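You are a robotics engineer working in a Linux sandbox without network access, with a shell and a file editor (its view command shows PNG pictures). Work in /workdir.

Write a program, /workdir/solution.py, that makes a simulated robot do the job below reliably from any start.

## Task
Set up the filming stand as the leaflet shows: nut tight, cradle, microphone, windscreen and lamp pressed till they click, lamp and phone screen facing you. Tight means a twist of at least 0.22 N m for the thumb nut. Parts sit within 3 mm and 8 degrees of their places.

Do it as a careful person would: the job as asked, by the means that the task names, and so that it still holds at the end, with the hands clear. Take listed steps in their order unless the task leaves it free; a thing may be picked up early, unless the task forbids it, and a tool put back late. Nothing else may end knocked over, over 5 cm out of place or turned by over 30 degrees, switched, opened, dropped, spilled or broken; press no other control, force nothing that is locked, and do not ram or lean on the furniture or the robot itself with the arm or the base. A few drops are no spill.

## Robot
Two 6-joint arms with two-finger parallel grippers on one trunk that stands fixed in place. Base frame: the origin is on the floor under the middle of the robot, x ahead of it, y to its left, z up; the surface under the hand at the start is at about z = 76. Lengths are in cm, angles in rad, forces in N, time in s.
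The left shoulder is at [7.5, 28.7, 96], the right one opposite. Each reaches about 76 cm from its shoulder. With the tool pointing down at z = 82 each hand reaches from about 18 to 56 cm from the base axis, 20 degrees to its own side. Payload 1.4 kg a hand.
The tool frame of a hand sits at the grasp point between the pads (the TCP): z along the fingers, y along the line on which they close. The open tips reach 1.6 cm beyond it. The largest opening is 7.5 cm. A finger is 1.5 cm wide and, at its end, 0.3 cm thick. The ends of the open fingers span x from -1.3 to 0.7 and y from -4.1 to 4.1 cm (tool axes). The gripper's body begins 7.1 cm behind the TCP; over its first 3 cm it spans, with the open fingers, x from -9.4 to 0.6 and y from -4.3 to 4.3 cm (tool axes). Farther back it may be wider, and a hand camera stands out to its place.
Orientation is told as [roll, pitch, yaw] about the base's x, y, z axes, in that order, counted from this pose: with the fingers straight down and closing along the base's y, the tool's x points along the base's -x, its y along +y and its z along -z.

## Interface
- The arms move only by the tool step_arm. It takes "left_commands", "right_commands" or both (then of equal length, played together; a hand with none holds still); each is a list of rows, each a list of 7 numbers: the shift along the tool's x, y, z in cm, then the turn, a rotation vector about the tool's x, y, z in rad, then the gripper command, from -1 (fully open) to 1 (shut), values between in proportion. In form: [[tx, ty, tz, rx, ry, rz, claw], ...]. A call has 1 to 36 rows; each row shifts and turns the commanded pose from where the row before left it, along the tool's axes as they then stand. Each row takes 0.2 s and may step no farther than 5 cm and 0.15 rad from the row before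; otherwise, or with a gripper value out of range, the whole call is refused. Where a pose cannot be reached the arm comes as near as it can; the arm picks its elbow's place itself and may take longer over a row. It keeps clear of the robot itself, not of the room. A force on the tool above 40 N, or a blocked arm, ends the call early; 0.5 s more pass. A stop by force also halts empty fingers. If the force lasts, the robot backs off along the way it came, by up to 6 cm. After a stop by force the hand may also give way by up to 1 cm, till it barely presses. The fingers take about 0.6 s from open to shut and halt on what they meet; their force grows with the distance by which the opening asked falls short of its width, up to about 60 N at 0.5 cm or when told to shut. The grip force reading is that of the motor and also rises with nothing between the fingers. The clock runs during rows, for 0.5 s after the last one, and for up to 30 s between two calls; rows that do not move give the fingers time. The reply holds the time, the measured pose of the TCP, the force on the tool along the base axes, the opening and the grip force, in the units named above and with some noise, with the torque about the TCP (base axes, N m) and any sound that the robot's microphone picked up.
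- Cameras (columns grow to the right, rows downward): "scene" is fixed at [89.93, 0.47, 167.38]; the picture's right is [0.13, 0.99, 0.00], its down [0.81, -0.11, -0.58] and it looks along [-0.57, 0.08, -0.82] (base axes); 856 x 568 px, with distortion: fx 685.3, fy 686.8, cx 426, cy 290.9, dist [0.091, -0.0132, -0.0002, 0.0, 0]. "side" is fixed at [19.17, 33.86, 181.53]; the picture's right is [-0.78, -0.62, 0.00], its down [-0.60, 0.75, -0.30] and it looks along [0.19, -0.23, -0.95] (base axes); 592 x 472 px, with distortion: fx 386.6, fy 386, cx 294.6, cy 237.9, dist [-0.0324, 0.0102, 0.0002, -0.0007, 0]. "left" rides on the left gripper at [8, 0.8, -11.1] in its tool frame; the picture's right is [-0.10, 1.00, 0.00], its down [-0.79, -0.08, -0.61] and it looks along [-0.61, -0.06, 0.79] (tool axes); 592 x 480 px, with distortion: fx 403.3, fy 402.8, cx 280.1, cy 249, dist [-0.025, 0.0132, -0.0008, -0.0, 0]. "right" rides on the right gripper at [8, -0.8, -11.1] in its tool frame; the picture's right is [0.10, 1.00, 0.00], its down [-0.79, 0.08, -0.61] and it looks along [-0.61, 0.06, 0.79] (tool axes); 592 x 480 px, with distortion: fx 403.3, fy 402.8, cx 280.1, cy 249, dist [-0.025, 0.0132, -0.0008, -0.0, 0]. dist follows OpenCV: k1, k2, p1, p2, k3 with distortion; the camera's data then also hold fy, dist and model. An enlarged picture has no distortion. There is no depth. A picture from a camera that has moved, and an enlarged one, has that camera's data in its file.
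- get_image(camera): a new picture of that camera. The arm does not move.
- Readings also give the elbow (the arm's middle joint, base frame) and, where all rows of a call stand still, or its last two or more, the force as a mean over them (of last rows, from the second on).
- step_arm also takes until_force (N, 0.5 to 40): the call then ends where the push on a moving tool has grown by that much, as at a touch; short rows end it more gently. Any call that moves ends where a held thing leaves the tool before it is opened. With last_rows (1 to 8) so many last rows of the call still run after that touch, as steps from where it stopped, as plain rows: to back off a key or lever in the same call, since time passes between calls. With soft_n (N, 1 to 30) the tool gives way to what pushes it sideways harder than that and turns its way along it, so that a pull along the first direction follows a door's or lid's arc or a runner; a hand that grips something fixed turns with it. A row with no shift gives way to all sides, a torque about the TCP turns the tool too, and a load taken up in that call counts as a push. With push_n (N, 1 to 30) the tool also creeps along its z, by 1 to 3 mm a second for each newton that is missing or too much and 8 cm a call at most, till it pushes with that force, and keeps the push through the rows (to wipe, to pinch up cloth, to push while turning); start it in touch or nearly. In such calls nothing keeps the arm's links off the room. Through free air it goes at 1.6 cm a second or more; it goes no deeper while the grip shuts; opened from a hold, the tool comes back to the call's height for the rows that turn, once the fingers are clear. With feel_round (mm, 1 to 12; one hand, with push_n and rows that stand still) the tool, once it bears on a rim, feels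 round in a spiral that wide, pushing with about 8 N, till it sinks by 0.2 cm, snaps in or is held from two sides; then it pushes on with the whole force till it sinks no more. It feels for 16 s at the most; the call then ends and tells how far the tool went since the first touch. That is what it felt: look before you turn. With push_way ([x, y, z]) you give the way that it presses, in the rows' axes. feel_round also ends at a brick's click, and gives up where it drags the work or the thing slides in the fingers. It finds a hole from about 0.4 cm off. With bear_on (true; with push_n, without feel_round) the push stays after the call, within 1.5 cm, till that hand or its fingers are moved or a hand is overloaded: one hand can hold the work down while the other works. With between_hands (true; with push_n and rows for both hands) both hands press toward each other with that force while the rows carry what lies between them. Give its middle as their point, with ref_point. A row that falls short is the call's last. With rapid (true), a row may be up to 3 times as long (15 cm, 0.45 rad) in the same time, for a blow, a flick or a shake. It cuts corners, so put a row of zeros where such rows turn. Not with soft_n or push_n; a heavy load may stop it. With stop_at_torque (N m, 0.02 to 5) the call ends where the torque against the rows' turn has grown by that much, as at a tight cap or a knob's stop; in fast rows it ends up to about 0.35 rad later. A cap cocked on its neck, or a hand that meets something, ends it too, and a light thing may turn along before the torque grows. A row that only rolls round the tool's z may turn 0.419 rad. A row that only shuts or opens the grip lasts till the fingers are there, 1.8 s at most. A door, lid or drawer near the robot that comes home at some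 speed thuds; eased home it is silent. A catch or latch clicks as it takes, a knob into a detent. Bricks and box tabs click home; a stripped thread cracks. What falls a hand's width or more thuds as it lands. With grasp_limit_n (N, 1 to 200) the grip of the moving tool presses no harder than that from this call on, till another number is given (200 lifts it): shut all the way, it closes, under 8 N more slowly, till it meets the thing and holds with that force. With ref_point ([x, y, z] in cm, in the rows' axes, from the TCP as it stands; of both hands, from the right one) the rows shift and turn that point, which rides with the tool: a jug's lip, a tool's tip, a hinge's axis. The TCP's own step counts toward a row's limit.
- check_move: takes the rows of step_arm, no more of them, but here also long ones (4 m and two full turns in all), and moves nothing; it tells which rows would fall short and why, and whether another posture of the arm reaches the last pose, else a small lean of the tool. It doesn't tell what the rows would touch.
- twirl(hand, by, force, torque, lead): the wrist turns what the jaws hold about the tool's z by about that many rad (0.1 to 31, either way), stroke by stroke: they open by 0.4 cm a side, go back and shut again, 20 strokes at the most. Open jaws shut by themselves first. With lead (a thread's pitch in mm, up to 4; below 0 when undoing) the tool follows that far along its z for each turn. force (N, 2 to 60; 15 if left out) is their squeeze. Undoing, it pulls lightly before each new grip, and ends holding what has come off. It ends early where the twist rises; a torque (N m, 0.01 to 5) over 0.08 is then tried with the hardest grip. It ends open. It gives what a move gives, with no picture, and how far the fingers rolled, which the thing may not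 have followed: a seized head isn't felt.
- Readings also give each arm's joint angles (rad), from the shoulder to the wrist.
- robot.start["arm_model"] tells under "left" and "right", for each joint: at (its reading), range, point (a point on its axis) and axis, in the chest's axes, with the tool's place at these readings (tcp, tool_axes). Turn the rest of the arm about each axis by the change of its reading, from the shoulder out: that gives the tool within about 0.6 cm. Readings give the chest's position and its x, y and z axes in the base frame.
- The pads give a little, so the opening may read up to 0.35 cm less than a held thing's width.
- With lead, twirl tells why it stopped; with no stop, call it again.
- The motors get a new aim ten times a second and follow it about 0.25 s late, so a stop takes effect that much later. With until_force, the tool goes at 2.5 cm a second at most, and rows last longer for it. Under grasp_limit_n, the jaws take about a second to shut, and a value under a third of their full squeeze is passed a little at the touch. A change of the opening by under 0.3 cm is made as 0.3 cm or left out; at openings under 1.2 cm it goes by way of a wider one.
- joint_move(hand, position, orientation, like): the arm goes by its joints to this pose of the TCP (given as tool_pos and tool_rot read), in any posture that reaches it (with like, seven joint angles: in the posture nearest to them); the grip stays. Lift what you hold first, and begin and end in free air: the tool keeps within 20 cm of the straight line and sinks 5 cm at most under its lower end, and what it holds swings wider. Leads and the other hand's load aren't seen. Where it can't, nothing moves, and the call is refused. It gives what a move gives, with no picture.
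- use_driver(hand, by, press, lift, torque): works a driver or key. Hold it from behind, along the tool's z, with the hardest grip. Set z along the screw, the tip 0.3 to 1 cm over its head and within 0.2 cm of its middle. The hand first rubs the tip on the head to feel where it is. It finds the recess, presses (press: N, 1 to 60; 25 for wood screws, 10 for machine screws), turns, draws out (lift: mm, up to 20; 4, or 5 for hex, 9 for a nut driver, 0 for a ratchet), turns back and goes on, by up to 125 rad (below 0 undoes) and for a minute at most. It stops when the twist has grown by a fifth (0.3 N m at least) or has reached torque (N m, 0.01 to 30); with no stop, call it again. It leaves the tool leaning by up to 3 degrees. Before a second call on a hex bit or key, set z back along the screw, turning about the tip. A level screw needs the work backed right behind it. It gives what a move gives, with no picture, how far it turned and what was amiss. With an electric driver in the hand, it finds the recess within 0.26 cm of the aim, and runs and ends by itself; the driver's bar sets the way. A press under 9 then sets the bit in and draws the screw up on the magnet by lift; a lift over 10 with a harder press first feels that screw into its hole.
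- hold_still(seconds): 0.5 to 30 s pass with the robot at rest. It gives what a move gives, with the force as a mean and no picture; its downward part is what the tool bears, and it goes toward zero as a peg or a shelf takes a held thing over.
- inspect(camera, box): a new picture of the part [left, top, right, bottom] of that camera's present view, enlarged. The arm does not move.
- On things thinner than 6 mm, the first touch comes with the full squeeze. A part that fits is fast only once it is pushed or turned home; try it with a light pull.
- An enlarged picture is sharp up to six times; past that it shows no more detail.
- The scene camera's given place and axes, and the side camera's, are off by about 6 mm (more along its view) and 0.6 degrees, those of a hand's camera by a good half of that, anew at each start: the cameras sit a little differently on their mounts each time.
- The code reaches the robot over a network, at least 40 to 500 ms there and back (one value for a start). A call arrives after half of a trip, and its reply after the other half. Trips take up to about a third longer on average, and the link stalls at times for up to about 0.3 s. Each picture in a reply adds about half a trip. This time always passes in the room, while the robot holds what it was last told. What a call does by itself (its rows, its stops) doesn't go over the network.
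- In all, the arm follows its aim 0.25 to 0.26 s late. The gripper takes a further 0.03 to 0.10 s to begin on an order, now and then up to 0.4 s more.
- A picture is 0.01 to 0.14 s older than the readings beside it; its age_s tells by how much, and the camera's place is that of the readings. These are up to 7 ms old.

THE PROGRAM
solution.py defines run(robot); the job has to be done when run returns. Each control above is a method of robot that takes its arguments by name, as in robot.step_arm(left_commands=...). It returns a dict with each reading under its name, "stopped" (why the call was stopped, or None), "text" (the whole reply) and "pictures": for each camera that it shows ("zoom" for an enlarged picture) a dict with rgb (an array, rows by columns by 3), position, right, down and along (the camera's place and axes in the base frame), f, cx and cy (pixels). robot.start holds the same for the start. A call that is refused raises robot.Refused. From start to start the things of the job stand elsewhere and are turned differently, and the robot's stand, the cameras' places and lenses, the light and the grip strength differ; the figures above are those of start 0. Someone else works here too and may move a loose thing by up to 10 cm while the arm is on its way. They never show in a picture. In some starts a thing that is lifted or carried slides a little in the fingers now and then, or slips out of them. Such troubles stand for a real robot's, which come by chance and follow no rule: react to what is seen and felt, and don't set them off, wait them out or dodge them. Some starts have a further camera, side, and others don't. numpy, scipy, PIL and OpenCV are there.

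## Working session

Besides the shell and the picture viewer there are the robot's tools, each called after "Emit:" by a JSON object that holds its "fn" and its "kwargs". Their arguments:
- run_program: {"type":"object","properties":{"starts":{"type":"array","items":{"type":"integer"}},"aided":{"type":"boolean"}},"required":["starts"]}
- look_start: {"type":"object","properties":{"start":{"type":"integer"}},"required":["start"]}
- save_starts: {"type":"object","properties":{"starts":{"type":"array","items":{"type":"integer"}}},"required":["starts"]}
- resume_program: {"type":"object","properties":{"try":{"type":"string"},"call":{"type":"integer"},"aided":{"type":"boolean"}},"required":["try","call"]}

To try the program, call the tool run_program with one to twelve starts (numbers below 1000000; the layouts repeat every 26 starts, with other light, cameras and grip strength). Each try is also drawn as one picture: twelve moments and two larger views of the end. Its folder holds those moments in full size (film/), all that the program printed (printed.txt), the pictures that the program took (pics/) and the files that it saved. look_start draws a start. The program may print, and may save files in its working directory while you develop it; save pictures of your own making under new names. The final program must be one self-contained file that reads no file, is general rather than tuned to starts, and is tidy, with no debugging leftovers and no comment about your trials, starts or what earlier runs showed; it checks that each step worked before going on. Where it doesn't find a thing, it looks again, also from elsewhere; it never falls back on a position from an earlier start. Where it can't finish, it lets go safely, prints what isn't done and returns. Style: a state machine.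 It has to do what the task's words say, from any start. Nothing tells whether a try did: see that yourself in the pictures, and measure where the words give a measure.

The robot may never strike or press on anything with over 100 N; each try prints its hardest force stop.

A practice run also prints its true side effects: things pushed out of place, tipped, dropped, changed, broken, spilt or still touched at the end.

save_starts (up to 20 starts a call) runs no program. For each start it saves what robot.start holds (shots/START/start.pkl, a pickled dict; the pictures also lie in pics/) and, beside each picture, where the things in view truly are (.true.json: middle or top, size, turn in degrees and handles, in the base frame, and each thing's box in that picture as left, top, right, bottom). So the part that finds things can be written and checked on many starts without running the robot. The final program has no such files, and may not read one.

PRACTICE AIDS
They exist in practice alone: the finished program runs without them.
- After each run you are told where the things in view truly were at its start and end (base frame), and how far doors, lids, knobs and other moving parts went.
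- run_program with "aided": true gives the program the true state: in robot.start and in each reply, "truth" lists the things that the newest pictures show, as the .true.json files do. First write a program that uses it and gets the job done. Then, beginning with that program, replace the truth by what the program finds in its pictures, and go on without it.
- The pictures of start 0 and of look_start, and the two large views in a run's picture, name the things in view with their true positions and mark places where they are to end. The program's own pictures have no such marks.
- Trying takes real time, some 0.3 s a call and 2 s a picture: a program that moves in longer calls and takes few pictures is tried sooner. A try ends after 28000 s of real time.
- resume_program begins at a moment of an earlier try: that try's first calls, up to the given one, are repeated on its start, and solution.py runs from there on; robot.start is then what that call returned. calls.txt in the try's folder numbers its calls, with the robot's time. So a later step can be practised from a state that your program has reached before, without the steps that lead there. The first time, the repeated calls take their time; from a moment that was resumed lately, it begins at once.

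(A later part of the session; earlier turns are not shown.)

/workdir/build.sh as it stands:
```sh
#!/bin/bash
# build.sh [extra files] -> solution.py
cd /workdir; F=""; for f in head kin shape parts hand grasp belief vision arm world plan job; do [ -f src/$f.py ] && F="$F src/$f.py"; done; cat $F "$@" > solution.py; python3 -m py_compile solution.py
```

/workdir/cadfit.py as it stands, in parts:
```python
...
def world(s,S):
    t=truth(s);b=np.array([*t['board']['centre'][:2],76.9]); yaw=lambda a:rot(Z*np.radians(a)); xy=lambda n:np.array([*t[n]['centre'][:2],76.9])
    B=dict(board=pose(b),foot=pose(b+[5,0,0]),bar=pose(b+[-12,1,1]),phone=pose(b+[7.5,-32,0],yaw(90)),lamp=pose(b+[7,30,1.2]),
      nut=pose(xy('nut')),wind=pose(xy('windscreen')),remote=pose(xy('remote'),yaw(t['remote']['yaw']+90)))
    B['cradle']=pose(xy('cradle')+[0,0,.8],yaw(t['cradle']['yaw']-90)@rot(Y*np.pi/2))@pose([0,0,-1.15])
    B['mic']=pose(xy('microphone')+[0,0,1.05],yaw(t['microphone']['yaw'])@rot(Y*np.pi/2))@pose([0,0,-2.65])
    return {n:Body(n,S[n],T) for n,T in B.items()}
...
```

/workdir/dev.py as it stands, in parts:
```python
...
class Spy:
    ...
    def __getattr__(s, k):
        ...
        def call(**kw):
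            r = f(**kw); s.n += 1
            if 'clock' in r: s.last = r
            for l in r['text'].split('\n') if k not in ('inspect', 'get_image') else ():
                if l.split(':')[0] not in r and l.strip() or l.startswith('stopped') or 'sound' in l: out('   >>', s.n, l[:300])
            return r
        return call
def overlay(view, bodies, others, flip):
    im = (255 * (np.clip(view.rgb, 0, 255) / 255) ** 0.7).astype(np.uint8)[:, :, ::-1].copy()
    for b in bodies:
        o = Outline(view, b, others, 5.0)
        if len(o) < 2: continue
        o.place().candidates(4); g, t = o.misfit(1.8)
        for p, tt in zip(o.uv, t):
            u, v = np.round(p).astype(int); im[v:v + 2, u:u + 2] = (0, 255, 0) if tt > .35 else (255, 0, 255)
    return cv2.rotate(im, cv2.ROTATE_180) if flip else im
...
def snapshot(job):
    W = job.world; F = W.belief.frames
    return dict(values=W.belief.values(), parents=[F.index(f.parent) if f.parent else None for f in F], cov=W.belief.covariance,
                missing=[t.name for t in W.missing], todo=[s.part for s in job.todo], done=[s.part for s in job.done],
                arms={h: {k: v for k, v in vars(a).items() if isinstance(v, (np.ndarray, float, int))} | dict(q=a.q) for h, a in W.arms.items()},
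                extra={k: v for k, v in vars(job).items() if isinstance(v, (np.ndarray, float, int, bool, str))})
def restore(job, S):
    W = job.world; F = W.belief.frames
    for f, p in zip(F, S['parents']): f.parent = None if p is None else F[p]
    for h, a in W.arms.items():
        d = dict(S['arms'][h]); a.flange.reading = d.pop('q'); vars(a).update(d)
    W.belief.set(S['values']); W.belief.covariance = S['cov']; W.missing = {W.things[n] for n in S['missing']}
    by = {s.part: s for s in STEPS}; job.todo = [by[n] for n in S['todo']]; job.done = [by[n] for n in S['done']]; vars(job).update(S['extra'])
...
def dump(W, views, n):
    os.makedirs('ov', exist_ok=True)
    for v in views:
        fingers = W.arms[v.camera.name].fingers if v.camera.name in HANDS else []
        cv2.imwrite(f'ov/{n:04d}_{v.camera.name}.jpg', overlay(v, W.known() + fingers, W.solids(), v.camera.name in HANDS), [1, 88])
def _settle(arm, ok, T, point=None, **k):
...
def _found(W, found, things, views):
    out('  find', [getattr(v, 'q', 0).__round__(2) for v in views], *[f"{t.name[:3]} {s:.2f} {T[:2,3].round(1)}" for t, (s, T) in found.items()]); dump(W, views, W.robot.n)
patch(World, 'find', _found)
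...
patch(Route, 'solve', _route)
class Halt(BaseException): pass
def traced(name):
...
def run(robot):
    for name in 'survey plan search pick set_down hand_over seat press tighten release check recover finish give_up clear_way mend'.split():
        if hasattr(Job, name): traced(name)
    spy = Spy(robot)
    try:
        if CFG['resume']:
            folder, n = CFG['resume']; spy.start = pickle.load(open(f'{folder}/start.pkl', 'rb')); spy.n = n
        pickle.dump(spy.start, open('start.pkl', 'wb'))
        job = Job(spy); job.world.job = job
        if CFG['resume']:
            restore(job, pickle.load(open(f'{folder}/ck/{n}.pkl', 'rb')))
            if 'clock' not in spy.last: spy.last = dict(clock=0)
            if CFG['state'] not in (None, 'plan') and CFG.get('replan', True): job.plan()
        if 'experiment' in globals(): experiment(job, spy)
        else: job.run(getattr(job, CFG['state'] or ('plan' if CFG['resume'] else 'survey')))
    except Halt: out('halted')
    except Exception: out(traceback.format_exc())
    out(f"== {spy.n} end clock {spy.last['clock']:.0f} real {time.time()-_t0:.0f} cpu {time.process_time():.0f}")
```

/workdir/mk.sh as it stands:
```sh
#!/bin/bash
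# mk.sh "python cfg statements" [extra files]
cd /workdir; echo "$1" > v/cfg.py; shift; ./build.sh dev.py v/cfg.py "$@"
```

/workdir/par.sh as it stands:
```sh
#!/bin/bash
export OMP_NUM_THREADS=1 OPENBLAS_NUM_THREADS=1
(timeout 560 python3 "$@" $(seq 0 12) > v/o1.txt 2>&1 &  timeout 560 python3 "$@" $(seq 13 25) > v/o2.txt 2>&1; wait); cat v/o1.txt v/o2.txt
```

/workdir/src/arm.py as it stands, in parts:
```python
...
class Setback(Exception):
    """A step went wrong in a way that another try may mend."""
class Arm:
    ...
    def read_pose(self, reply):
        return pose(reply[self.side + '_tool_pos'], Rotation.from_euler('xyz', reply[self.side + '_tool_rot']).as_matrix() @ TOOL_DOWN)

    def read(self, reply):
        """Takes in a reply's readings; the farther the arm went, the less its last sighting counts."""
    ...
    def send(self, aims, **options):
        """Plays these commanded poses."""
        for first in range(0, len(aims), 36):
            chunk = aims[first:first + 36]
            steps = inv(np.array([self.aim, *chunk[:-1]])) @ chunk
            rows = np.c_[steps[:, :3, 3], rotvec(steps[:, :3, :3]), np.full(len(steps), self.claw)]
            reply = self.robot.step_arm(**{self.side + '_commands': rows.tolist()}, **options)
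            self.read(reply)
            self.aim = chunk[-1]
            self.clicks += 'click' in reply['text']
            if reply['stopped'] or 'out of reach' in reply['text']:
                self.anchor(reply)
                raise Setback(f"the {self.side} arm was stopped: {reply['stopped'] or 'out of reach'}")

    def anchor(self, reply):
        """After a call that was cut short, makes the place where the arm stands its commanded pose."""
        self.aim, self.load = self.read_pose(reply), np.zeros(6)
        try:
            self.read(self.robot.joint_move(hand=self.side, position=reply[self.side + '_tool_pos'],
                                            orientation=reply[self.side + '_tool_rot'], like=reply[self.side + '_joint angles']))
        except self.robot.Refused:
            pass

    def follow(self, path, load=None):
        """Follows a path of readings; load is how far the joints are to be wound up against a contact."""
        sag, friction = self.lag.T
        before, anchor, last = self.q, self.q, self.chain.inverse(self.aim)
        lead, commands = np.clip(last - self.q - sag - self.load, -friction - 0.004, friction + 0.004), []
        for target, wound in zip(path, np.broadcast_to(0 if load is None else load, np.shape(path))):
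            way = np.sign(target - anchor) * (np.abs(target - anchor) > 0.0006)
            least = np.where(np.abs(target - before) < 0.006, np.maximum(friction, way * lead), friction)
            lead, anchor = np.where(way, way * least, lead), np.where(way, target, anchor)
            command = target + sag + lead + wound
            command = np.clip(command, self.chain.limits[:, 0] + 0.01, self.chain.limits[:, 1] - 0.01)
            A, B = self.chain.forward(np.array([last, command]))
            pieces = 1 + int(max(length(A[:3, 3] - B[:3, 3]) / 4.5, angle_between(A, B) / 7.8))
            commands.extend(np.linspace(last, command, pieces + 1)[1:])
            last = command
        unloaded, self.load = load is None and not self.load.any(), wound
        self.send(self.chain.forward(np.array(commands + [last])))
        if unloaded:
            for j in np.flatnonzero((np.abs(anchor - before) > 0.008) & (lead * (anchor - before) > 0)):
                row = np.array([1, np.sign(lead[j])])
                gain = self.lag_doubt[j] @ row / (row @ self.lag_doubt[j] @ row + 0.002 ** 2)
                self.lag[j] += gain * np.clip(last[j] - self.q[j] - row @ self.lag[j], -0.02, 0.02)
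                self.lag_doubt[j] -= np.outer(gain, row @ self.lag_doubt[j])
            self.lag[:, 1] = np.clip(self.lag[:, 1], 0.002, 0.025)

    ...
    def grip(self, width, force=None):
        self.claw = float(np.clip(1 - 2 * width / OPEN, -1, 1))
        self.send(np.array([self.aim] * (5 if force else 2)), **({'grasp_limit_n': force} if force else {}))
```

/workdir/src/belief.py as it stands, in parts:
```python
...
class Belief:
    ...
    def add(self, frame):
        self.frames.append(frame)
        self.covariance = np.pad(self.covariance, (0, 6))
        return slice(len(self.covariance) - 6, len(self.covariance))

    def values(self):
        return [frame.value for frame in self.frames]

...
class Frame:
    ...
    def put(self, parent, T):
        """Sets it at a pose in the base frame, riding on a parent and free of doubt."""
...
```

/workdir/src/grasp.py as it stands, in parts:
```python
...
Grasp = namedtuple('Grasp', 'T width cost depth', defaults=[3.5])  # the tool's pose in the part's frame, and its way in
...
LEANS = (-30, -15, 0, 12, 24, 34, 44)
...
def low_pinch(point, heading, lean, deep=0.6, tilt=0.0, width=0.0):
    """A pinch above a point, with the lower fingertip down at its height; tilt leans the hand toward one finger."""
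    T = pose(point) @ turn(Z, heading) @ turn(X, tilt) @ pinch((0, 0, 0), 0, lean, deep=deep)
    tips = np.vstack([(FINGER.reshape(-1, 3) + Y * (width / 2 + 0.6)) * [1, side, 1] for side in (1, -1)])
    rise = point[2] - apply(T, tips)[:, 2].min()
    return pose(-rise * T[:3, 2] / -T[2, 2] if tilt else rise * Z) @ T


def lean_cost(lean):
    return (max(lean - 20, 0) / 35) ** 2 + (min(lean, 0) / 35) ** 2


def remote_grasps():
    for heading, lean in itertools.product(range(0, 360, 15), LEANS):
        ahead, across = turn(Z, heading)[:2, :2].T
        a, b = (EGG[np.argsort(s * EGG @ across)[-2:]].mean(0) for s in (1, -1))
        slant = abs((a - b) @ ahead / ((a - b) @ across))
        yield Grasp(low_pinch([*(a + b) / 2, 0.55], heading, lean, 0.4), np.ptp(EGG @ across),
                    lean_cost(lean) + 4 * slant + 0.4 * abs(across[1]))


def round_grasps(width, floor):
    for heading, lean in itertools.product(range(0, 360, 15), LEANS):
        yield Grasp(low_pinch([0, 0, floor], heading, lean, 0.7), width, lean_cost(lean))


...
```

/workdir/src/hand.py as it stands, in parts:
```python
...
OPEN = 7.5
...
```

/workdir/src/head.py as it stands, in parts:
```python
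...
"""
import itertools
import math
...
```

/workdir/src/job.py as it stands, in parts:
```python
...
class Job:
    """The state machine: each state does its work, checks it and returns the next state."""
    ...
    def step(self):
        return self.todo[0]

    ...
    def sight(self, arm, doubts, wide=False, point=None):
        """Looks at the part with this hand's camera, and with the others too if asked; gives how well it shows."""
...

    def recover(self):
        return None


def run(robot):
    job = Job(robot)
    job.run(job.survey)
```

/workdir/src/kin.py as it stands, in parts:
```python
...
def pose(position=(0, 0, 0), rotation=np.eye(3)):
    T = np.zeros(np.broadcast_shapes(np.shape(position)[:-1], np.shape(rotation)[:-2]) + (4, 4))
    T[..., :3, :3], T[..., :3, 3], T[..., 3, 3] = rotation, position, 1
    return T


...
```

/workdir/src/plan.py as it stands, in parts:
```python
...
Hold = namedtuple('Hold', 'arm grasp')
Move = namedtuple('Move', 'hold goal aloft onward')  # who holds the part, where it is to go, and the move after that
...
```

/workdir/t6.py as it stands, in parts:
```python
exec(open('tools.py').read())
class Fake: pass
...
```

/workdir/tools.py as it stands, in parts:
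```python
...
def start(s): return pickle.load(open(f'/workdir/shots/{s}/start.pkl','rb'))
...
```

Emit:
{"fn": "run_program", "kwargs": {"starts": [0]}}

```text
start 0: the program ran to its end; ended at 62 s after 29 calls; force stops 0; side effects: none; picture: runs/013_start0/film.png
truly, at the start (base frame, cm): shutter remote middle [50.0, -29.2, 77.5], turned 6.0 degrees; cross bar middle [30.0, 9.0, 78.4], turned -90.0 degrees; pink phone middle [49.5, -22.0, 84.2], turned 0.0 degrees; thumb nut middle [55.0, -9.8, 77.6], turned 160.0 degrees; phone cradle middle [46.8, -7.5, 77.7], turned 170.0 degrees; microphone middle [42.3, 27.5, 77.9], turned 114.0 degrees; foam windscreen middle [32.3, 38.5, 78.9], turned -63.0 degrees; small ring lamp middle [49.0, 40.0, 87.6], turned -90.0 degrees; filming stand work board middle [42.0, 10.0, 78.0], turned -90.0 degrees; filming stand foot middle [47.0, 10.0, 82.6], turned -90.0 degrees
truly, at the end (base frame, cm): shutter remote middle [34.1, -19.4, 77.5], turned 36.0 degrees; cross bar middle [30.0, 9.0, 78.4], turned -90.0 degrees; pink phone middle [49.5, -22.0, 84.2], turned 0.0 degrees; thumb nut middle [55.0, -9.8, 77.6], turned 160.0 degrees; phone cradle middle [46.8, -7.5, 77.7], turned 170.0 degrees; microphone middle [42.8, 27.8, 78.0], turned 24.0 degrees; foam windscreen middle [32.3, 38.5, 78.9], turned -63.0 degrees; small ring lamp middle [49.0, 40.0, 87.6], turned -90.0 degrees; filming stand work board middle [42.0, 10.0, 78.0], turned -90.0 degrees; filming stand foot middle [47.0, 10.0, 82.6], turned -90.0 degrees; dragon t-shirt middle [40.4, -65.4, 80.1], its own corners (two of the hem, then the upper outer ends) [[26.9, -61.0, 76.2], [40.5, -63.6, 76.1], [31.9, -73.0, 76.3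], [33.5, -57.6, 76.1]], the middle of its top edge [54.4, -66.3, 76.9], 13% lying open
truly, parts that move: laptop lid turns from 0 (shut) to 125 (open) degrees: 110.1 at the start, 110.1 to 110.1 on the way, 110.1 at the end
remote: the right arm was stopped: stopped in row 26 (right hand): the held thing left the tool; the commanded pose is now the measured one
```

```bash
cd /workdir; cat runs/013_start0/log.txt; ls runs/013_start0/ov
```

```text
== 0 remote survey clock 0 real 0 cpu 0
  find [np.float64(0.61), np.float64(0.6), np.float64(0.63), np.float64(0.71)] win 0.73 [33.4 38.4] nut 0.73 [55.9 -9.9] rem 0.66 [ 50.9 -29.3] cra 0.74 [48.1 -5.6] mic 0.67 [44.5 25. ]
== 6 remote plan clock 17 real 24 cpu 9
  route R4.8[-0.7  0.2  2.2] [ 50.9 -30.1  79.1] h89 l34 > [44.5 10.1 80.6] h-15 l34 cost 2.6
== 6 remote pick clock 17 real 24 cpu 10
  11 see remote 0.83 [right:0.63 scene:0.64 side:0.71] togrip [ -8.4  -8.1 -67.3]mm [-3.3  0.2 -6.6]
== 11 remote plan clock 32 real 37 cpu 11
  route R4.8[-0.7  0.2  2.2] [ 50.8 -30.1  79.2] h81 l34 > [44.5 10.1 80.6] h-15 l34 cost 2.4
== 11 remote pick clock 32 real 37 cpu 11
  16 see remote 0.85 [right:0.61 scene:0.65 side:0.72] togrip [-10.4   1.4 -63.6]mm [-0.8 -0.1 -0. ]
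  19 settle False in 3 err [ 0.7  0.7 -2.2] 0.4deg margin 0.55
  20 see remote 0.79 [right:0.70] togrip [  0.7  -0.1 -21. ]mm [ 0.1  0.2 -0.2]
  21 settle True in 1 err [ 0.1  0.9 -0.3] 0.3deg margin 0.59
  22 see remote 0.69 [right:0.71] togrip [-0.3  0.2  0.5]mm [ 0.1 -0.  -0.4]
  22 settle True in 0 err [-0.1  0.5 -0.2] 0.4deg margin 0.59
  23 grip right 0.0 20 -> 4.67 17.4
  27 see remote 0.62 [right:0.70 scene:0.75 side:0.70] inhand 
== 27 remote plan clock 52 real 59 cpu 13
  route R4.8[-0.8  0.4  2.2] [ 50.7 -30.   81.8] h82 l34 > [ 31.2 -11.7  79.1] h-22 l34 _ L3.3[0.  1.3 2.2] [ 32.  -10.8  79.1] h-90 l34 > [45.3 11.2 80.6] h-90 l34 cost 6.6
== 27 remote set_down clock 52 real 60 cpu 14
   >> 28 stopped in row 26 (right hand): the held thing left the tool; the commanded pose is now the measured one
  !! SETBACK the right arm was stopped: stopped in row 26 (right hand): the held thing left the tool; the commanded pose is now the measured one
== 29 remote recover clock 62 real 71 cpu 14
== 29 end clock 62 real 71 cpu 14
0006_left.jpg
0006_right.jpg
0006_scene.jpg
0006_side.jpg
0011_right.jpg
0011_scene.jpg
0011_side.jpg
0016_right.jpg
0016_scene.jpg
0016_side.jpg
0020_right.jpg
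0022_right.jpg
0027_right.jpg
0027_scene.jpg
0027_side.jpg
```

```bash
cd /workdir; cat mont.py; R=runs/013_start0/ov; python3 mont.py v/a.png 3 0.8 $R/0016_right.jpg $R/0022_right.jpg $R/0027_right.jpg $R/0027_scene.jpg $R/0027_side.jpg $R/0006_left.jpg
```

```text
import sys,cv2,numpy as np
# usage: mont.py out cols scale [rot] files...
out,cols,scale=sys.argv[1],int(sys.argv[2]),float(sys.argv[3])
fs=sys.argv[4:]
rot=False
if fs[0]=='rot': rot=True; fs=fs[1:]
ims=[cv2.imread(f) for f in fs]
if rot: ims=[cv2.rotate(i,cv2.ROTATE_180) for i in ims]
ims=[cv2.resize(i,None,fx=scale,fy=scale,interpolation=cv2.INTER_AREA if scale<1 else cv2.INTER_CUBIC) for i in ims]
h=max(i.shape[0] for i in ims);w=max(i.shape[1] for i in ims)
rows=(len(ims)+cols-1)//cols
M=np.zeros((rows*h,cols*w,3),np.uint8)
for k,(i,f) in enumerate(zip(ims,fs)):
    i=i.copy();cv2.putText(i,f.split('/')[-1][:-4],(3,14),cv2.FONT_HERSHEY_SIMPLEX,0.45,(0,255,255),1)
    M[k//cols*h:k//cols*h+i.shape[0],k%cols*w:k%cols*w+i.shape[1]]=i
cv2.imwrite(out,M)
```

View /workdir/v/a.png

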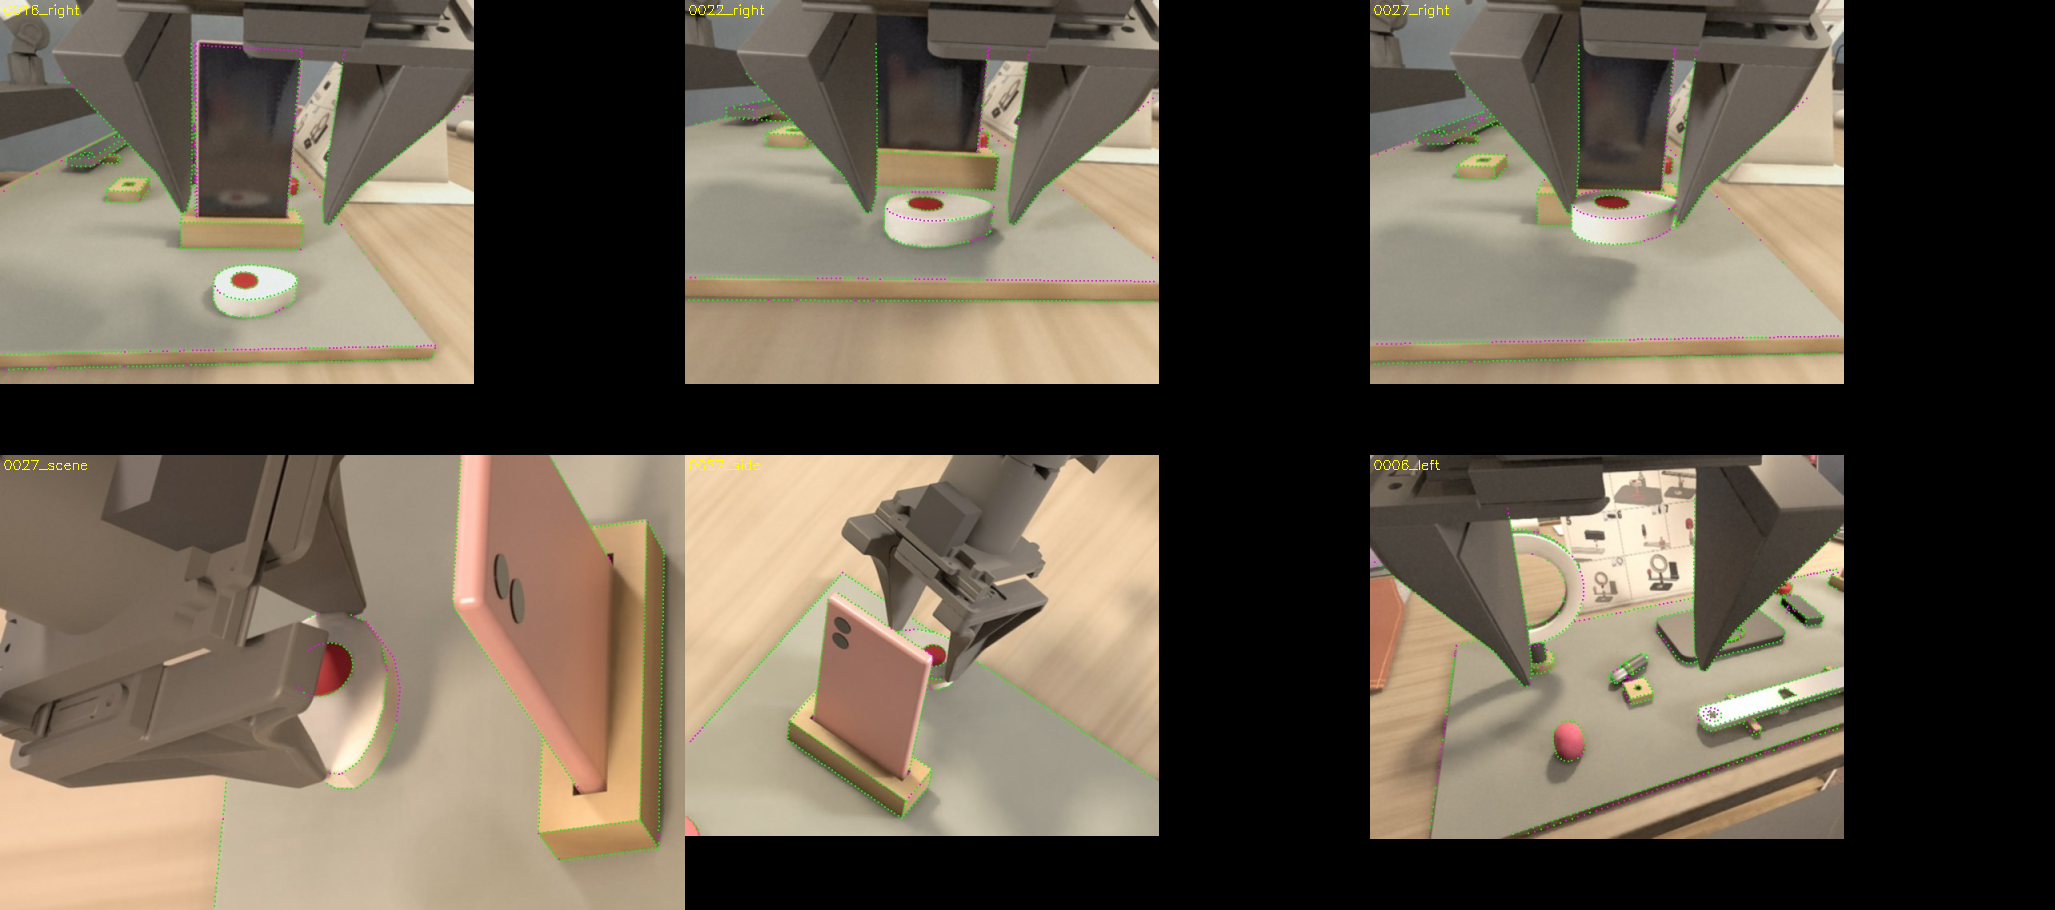

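```bash
cd /workdir; ls runs/013_start0/pics | head -8; python3 - <<'E'
s=open('src/grasp.py').read()
a=s.index("def remote_grasps"); b=s.index("def round_grasps")
s=s[:a]+'''def remote_grasps():
    for heading, slant, lean in itertools.product((90, -90), (0, -15, 15), LEANS):
        yield Grasp(low_pinch([0, 0.45, 0.48], heading + slant, lean, 0.45), 3.31 + 0.015 * abs(slant), lean_cost(lean) + 0.4 * abs(slant))


'''+s[b:]
open('src/grasp.py','w').write(s)
s=open('src/arm.py').read()
a=s.index("            if reply['stopped'] or 'out of reach'"); b=s.index("    def follow")
s=s[:a]+'''            if reply['stopped'] or 'out of reach' in reply['text']:
                self.anchor(reply)
                raise Setback(reply['stopped'] or f'the {self.side} hand fell short')

    def anchor(self, reply):
        """After a call that was cut short, makes the place where the arm stands its commanded pose."""
        self.aim, self.load = self.read_pose(reply), np.zeros(6)
        if not reply['stopped']:
            with contextlib.suppress(self.robot.Refused):
                self.read(self.robot.joint_move(hand=self.side, position=reply[self.side + '_tool_pos'],
                                                orientation=reply[self.side + '_tool_rot'], like=reply[self.side + '_joint angles']))

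'''+s[b:]
open('src/arm.py','w').write(s)
s=open('src/head.py').read().replace("import itertools","import contextlib\nimport itertools"); open('src/head.py','w').write(s)
s=open('dev.py').read()
s=s.replace("            if 'clock' in r: s.last = r\n","""            if 'clock' in r: s.last = r
            if k in ('inspect', 'get_image'):
                p = dict(next(iter(r['pictures'].values()))); p['rgb'] = cv2.imencode('.png', p['rgb'])[1]; os.makedirs('raw', exist_ok=True); pickle.dump(p, open(f'raw/{s.n}.pkl', 'wb'))
""")
s=s.replace("class Halt(","""_sight = Job.sight
def _sight0(job, arm, *a, **k):
    os.makedirs('sights', exist_ok=True); n = job.world.robot.n; S = snapshot(job); r = _sight(job, arm, *a, **k)
    pickle.dump((S, n, arm.side, a, k), open(f'sights/{job.world.robot.n}.pkl', 'wb')); return r
Job.sight = _sight0
class Halt(""")
s=s.replace("[getattr(v, 'q', 0).__round__(2) for v in views]","np.array([getattr(v, 'q', 0) for v in views])")
open('dev.py','w').write(s)
E
cat > refit.py <<'E'
# refit.py run n... : replays Job.sight offline; overlays to v/ov
exec(open('tools.py').read())
_d=open('dev.py').read(); exec(_d[:_d.index('_sight = Job.sight')].replace("def overlay(","def overlay2(").replace("overlay(v, W","overlay2(v, W").replace("'ov'","'v/ov'").replace("f'ov/","f'v/ov/"))
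out=print
class Replay:
    def __init__(s,folder,n): s.folder,s.n,s.start,s.Refused=folder,n,pickle.load(open(f'{folder}/start.pkl','rb')),Exception
    def pic(s):
        s.n+=1; p=pickle.load(open(f'{s.folder}/raw/{s.n}.pkl','rb')); p['rgb']=cv2.imdecode(p['rgb'],1); return p
    def inspect(s,camera,box): return dict(pictures=dict(zoom=s.pic()))
    def get_image(s,camera): return dict(pictures={camera:s.pic()})
def load(folder,n):
    S,n0,side,a,k=pickle.load(open(f'{folder}/sights/{n}.pkl','rb')); job=Job(Replay(folder,n0)); job.world.job=job; restore(job,S); return job,job.world.arms[side],a,k
if __name__=='__main__':
    folder=glob.glob(f'runs/{sys.argv[1]}*')[0]
    for n in sys.argv[2:]:
        job,arm,a,k=load(folder,n); job.move=Move(Hold(arm,Grasp(pose(),0,0)),None,0,None); job.sight(arm,*a,**k)
E
./par.sh t6.py remote | cut -c1-150; ./mk.sh "CFG.update(stop_at=('nut','tighten'))
Job.tighten=lambda s:None"
```

```text
000_left.json
000_left.png
000_right.json
000_right.png
000_scene.json
000_scene.png
000_side.json
000_side.png
0 [42. 10.] |rem 6 R3.3[0, 1, 2](h6 l24>h-30 l24)_L3.3[0, 1, 2](h-30 l44>h-90 l44)
1 [42.  5.] |rem 2 R3.3[0, 0, 2](h12 l24>h90 l24)
2 [42. 10.] |rem 2 R3.3[0, 0, 2](h-67 l34>h90 l34)
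3 [42.  0.] |rem 6 R3.3[0, 1, 2](h0 l0>h0 l0)_L3.3[0, 1, 2](h-60 l44>h-90 l44)
4 [47. 10.] |rem 2 L3.3[0, 1, 2](h-74 l44>h-90 l44)
5 [37. 15.] |rem 6 R3.3[0, 1, 2](h42 l44>h0 l44)_L3.3[0, 1, 2](h0 l44>h-90 l44)
6 [42. -5.] |rem 3 R3.3[0, 0, 2](h0 l0>h0 l0)
7 [47.  5.] |rem 1 R3.3[0, 0, 2](h33 l44>h90 l44)
8 [42. 15.] |rem 2 R3.3[0, 0, 2](h-2 l44>h90 l44)
9 [47.  5.] |rem FAIL
10 [52.  0.] |rem 1 R3.3[0, 0, 2](h9 l44>h90 l44)
11 [52.  5.] |rem 2 R3.3[0, 0, 2](h-64 l44>h90 l44)
12 [42.  5.] |rem 14 R3.5[0, 1, 2](h0 l0>h0 l0)_L3.3[0, 1, 2](h-30 l44>h-90 l44)
13 [42. 10.] |rem 1 R3.3[0, 0, 2](h-56 l44>h90 l44)
14 [52.  0.] |rem 8 R3.5[0, 0, 2](h91 l34>h75 l34)
15 [47.  0.] |rem FAIL
16 [47. 10.] |rem 1 R3.3[0, 0, 2](h52 l44>h90 l44)
17 [47. 10.] |rem 6 R3.3[0, 1, 2](h-1 l24>h-30 l24)_L3.3[0, 1, 2](h-30 l44>h-90 l44)
18 [37.  0.] |rem 9 R3.5[0, 1, 2](h96 l15>h-75 l15)
19 [47. -5.] |rem 3 R3.3[0, 0, 2](h84 l30>h90 l30)
20 [42.  0.] |rem 2 R3.3[0, 0, 2](h101 l12>h90 l12)
21 [52.  5.] |rem 6 R3.3[0, 1, 2](h-21 l24>h-30 l24)_L3.3[0, 1, 2](h-30 l44>h-90 l44)
22 [42. -5.] |rem 1 R3.3[0, 0, 2](h49 l24>h90 l24)
23 [42. -5.] |rem 6 R3.3[0, 1, 2](h21 l34>h-30 l34)_L3.3[0, 1, 2](h-30 l44>h-90 l44)
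24 [37.  0.] |rem 3 R3.3[0, 0, 2](h0 l0>h0 l0)
25 [37. 15.] |rem 2 R3.3[0, 0, 2](h4 l44>h90 l44)
```

Emit:
{"fn": "run_program", "kwargs": {"starts": [0]}}

```text
start 0: the program ran to its end; ended at 62 s after 29 calls; force stops 0; side effects: none; picture: runs/014_start0/film.png
truly, at the start (base frame, cm): shutter remote middle [50.0, -29.2, 77.5], turned 6.0 degrees; cross bar middle [30.0, 9.0, 78.4], turned -90.0 degrees; pink phone middle [49.5, -22.0, 84.2], turned 0.0 degrees; thumb nut middle [55.0, -9.8, 77.6], turned 160.0 degrees; phone cradle middle [46.8, -7.5, 77.7], turned 170.0 degrees; microphone middle [42.3, 27.5, 77.9], turned 114.0 degrees; foam windscreen middle [32.3, 38.5, 78.9], turned -63.0 degrees; small ring lamp middle [49.0, 40.0, 87.6], turned -90.0 degrees; filming stand work board middle [42.0, 10.0, 78.0], turned -90.0 degrees; filming stand foot middle [47.0, 10.0, 82.6], turned -90.0 degrees
truly, at the end (base frame, cm): shutter remote middle [34.2, -19.3, 77.5], turned -14.0 degrees; cross bar middle [30.0, 9.0, 78.4], turned -90.0 degrees; pink phone middle [49.5, -22.0, 84.2], turned 0.0 degrees; thumb nut middle [55.0, -9.8, 77.6], turned 160.0 degrees; phone cradle middle [46.8, -7.5, 77.7], turned 170.0 degrees; microphone middle [42.8, 27.8, 78.0], turned 24.0 degrees; foam windscreen middle [32.3, 38.5, 78.9], turned -63.0 degrees; small ring lamp middle [49.0, 40.0, 87.6], turned -90.0 degrees; filming stand work board middle [42.0, 10.0, 78.0], turned -90.0 degrees; filming stand foot middle [47.0, 10.0, 82.6], turned -90.0 degrees
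remote: stopped in row 35 (right hand): the held thing left the tool; the commanded pose is now the measured one
```

```bash
cd /workdir; cat runs/014_start0/log.txt; R=runs/014_start0; ls $R/film; python3 mont.py v/a.png 3 0.6 $(ls $R/ov/*right.jpg | tail -2) $(ls $R/ov/*scene.jpg | tail -1) $(ls $R/film/* | tail -3)
```

```text
== 0 remote survey clock 0 real 0 cpu 0
  find [0.66 0.6  0.63 0.71] win 0.75 [33.5 38.4] nut 0.74 [ 56. -10.] rem 0.67 [ 50.9 -29.4] cra 0.72 [48.2 -5.6] mic 0.70 [44.6 25. ]
== 6 remote plan clock 16 real 22 cpu 9
  route R3.3[-0.   1.   2.2] [ 49.9 -29.7  79.1] h14 l24 > [ 31.1 -11.6  79.1] h-30 l24 _ L3.3[-0.   1.4  2. ] [ 30.8 -11.4  78.9] h-30 l44 > [45.3 11.2 80.3] h-90 l44 cost 5.8
== 6 remote pick clock 16 real 23 cpu 9
  11 see remote 0.87 [right:0.68 scene:0.65 side:0.69] togrip [ -5.3  -9.1 -62.3]mm [-2.8  1.  -6.8]
== 11 remote plan clock 30 real 33 cpu 10
  route R3.3[-0.   1.   2.2] [ 50.  -29.6  79. ] h6 l24 > [ 31.2 -11.7  78.9] h-30 l24 _ L3.3[-0.   1.4  2. ] [ 30.9 -11.5  78.7] h-30 l44 > [45.4 11.2 80.2] h-90 l44 cost 5.8
== 11 remote pick clock 30 real 33 cpu 10
  16 see remote 0.85 [right:0.68 scene:0.66 side:0.68] togrip [ -7.    2.  -59.7]mm [-0.4  0.3 -0.2]
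  19 settle False in 3 err [-1.1  0.  -1.5] 0.6deg margin 0.94
  20 see remote 0.83 [right:0.69] togrip [  1.9   0.2 -17.2]mm [ 0.5  0.  -0.3]
  22 settle True in 2 err [ 0.4 -0.4  0.2] 0.6deg margin 0.93
  23 see remote 0.80 [right:0.65] togrip [-0.4  1.3 -0. ]mm [-0.2 -0.2  0.3]
  24 settle True in 1 err [ 0.5 -0.9  0.3] 0.4deg margin 0.93
  25 grip right 0.0 20 -> 3.22 16.6
  28 see remote 0.72 [right:0.60 scene:0.73] inhand 
== 28 remote plan clock 52 real 55 cpu 12
  route R3.3[-0.   1.   2.2] [ 49.9 -29.7  81.8] h6 l24 > [ 31.2 -11.7  78.9] h-29 l24 _ L3.3[-0.   1.4  2. ] [ 30.9 -11.5  78.7] h-30 l44 > [45.4 11.2 80.2] h-90 l44 cost 5.5
== 28 remote set_down clock 52 real 56 cpu 12
   >> 29 stopped in row 35 (right hand): the held thing left the tool; the commanded pose is now the measured one
  !! SETBACK stopped in row 35 (right hand): the held thing left the tool; the commanded pose is now the measured one
== 29 remote recover clock 62 real 65 cpu 13
== 29 end clock 62 real 65 cpu 13
00_0s.png
01_10s.png
02_16s.png
03_18s.png
04_24s.png
05_30s.png
06_35s.png
07_40s.png
08_47s.png
09_52s.png
10_62s.png
11_62s.png
```

View /workdir/v/a.png

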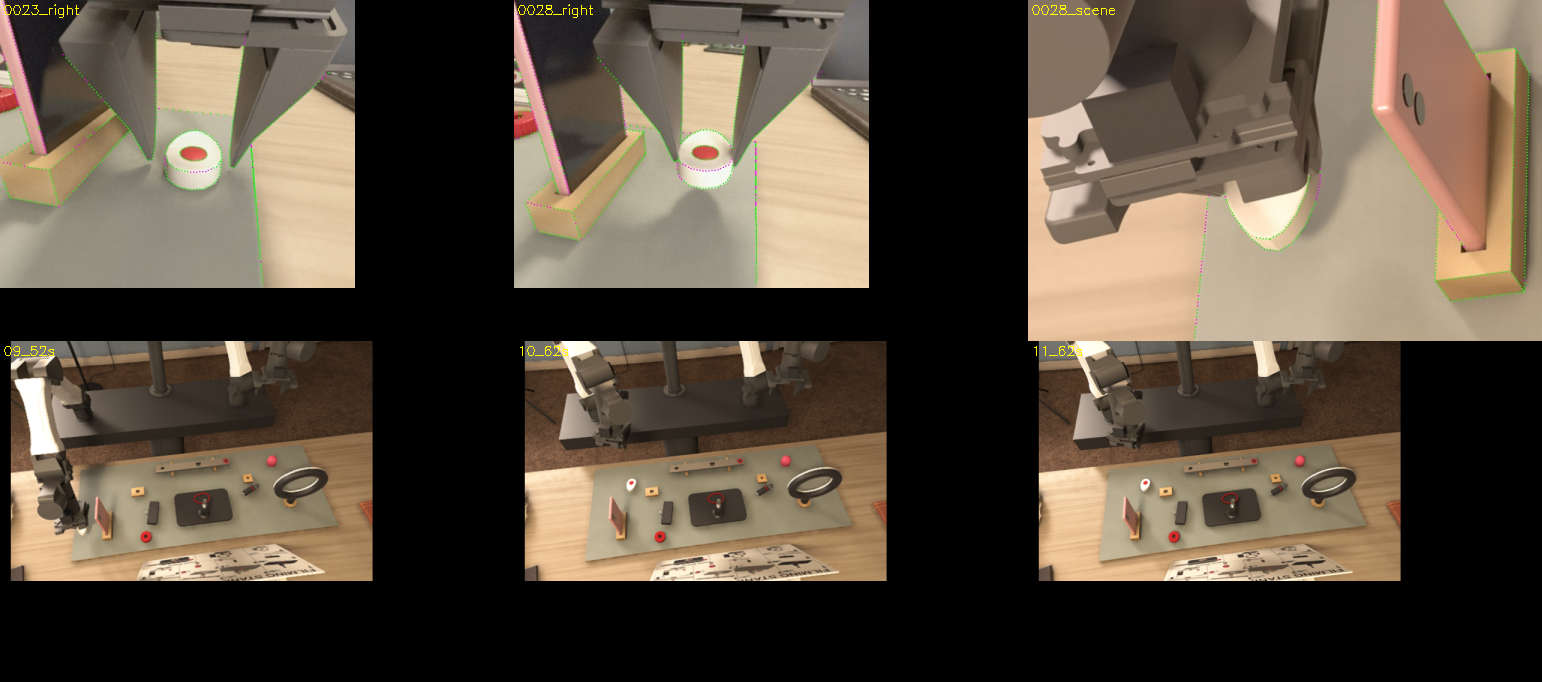

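```bash
cd /workdir; python3 - <<'E'
s=open('src/job.py').read()
s=s.replace('''    def recover(self):
        return None
''','''    def recover(self):
        world, thing = self.world, self.thing
        self.setbacks += 1
        if self.setbacks > 3:
            return None
        holder = world.holder(thing)
        if holder:
            holder.grip(0, self.step.squeeze)
            if holder.width < 0.3:
                thing.put(world.board, thing.T)
                world.missing.add(thing)
                holder.grip(OPEN)
        return self.plan
''')
open('src/job.py','w').write(s)
E
./mk.sh "CFG.update(stop_at=('nut','tighten'))
Job.tighten=lambda s:None"
```

```text
(no output)
```

Emit:
{"fn": "run_program", "kwargs": {"starts": [0,1]}}

```text
start 0: the program ran to its end; ended at 114 s after 67 calls; force stops 0; side effects: none; picture: runs/015_start0/film.png
truly, at the start (base frame, cm): shutter remote middle [50.0, -29.2, 77.5], turned 6.0 degrees; cross bar middle [30.0, 9.0, 78.4], turned -90.0 degrees; pink phone middle [49.5, -22.0, 84.2], turned 0.0 degrees; thumb nut middle [55.0, -9.8, 77.6], turned 160.0 degrees; phone cradle middle [46.8, -7.5, 77.7], turned 170.0 degrees; microphone middle [42.3, 27.5, 77.9], turned 114.0 degrees; foam windscreen middle [32.3, 38.5, 78.9], turned -63.0 degrees; small ring lamp middle [49.0, 40.0, 87.6], turned -90.0 degrees; filming stand work board middle [42.0, 10.0, 78.0], turned -90.0 degrees; filming stand foot middle [47.0, 10.0, 82.6], turned -90.0 degrees
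truly, at the end (base frame, cm): shutter remote middle [31.1, -12.0, 77.5], turned -30.0 degrees; cross bar middle [30.0, 9.0, 78.4], turned -90.0 degrees; pink phone middle [49.5, -22.0, 84.2], turned 0.0 degrees; thumb nut middle [55.0, -9.8, 77.6], turned 160.0 degrees; phone cradle middle [46.8, -7.5, 77.7], turned 170.0 degrees; microphone middle [42.8, 27.8, 78.0], turned 24.0 degrees; foam windscreen middle [32.3, 38.5, 78.9], turned -63.0 degrees; small ring lamp middle [49.0, 40.0, 87.6], turned -90.0 degrees; filming stand work board middle [42.0, 10.0, 78.0], turned -90.0 degrees; filming stand foot middle [47.0, 10.0, 82.6], turned -90.0 degrees; dragon t-shirt middle [40.4, -65.4, 80.1], its own corners (two of the hem, then the upper outer ends) [[26.9, -61.0, 76.2], [40.5, -63.6, 76.1], [31.9, -73.0, 76.3], [33.5, -57.6, 76.1]], the middle of its top edge [54.4, -66.3, 76.9], 13% lying open
remote: the left hand fell short
remote: the left hand fell short
remote: the left hand fell short
remote: the left hand fell short

start 1: the program ran to its end; ended at 210 s after 162 calls; force stops 0; side effects: rig nut is still touched; picture: runs/015_start1/film.png
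truly, at the start (base frame, cm): shutter remote middle [38.5, -27.2, 77.5], turned -168.0 degrees; cross bar middle [30.0, 4.0, 78.4], turned -90.0 degrees; pink phone middle [49.5, -27.0, 84.2], turned 0.0 degrees; thumb nut middle [44.1, -19.3, 77.6], turned 135.0 degrees; phone cradle middle [30.4, -26.4, 77.7], turned -86.0 degrees; microphone middle [45.0, 27.9, 77.9], turned 15.0 degrees; foam windscreen middle [31.0, 31.3, 78.9], turned -55.0 degrees; small ring lamp middle [49.0, 35.0, 87.6], turned -90.0 degrees; filming stand work board middle [42.0, 5.0, 78.0], turned -90.0 degrees; filming stand foot middle [47.0, 5.0, 82.6], turned -90.0 degrees
truly, at the end (base frame, cm): shutter remote middle [44.2, 4.9, 78.9], turned -90.0 degrees; cross bar middle [49.8, 3.0, 83.2], turned -90.0 degrees; pink phone middle [49.5, -27.0, 84.2], turned 0.0 degrees; thumb nut middle [49.8, 5.0, 86.7], turned -163.0 degrees; phone cradle middle [30.4, -26.4, 77.7], turned -86.0 degrees; microphone middle [44.8, 28.5, 78.0], turned 105.0 degrees; foam windscreen middle [31.0, 31.3, 78.9], turned -55.0 degrees; small ring lamp middle [49.0, 35.0, 87.6], turned -90.0 degrees; filming stand foot middle [47.0, 5.0, 82.6], turned -90.0 degrees; filming stand work board middle [42.0, 5.0, 78.0], turned -90.0 degrees; leaflet middle [72.0, 5.0, 89.3], turned -90.0 degrees
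```

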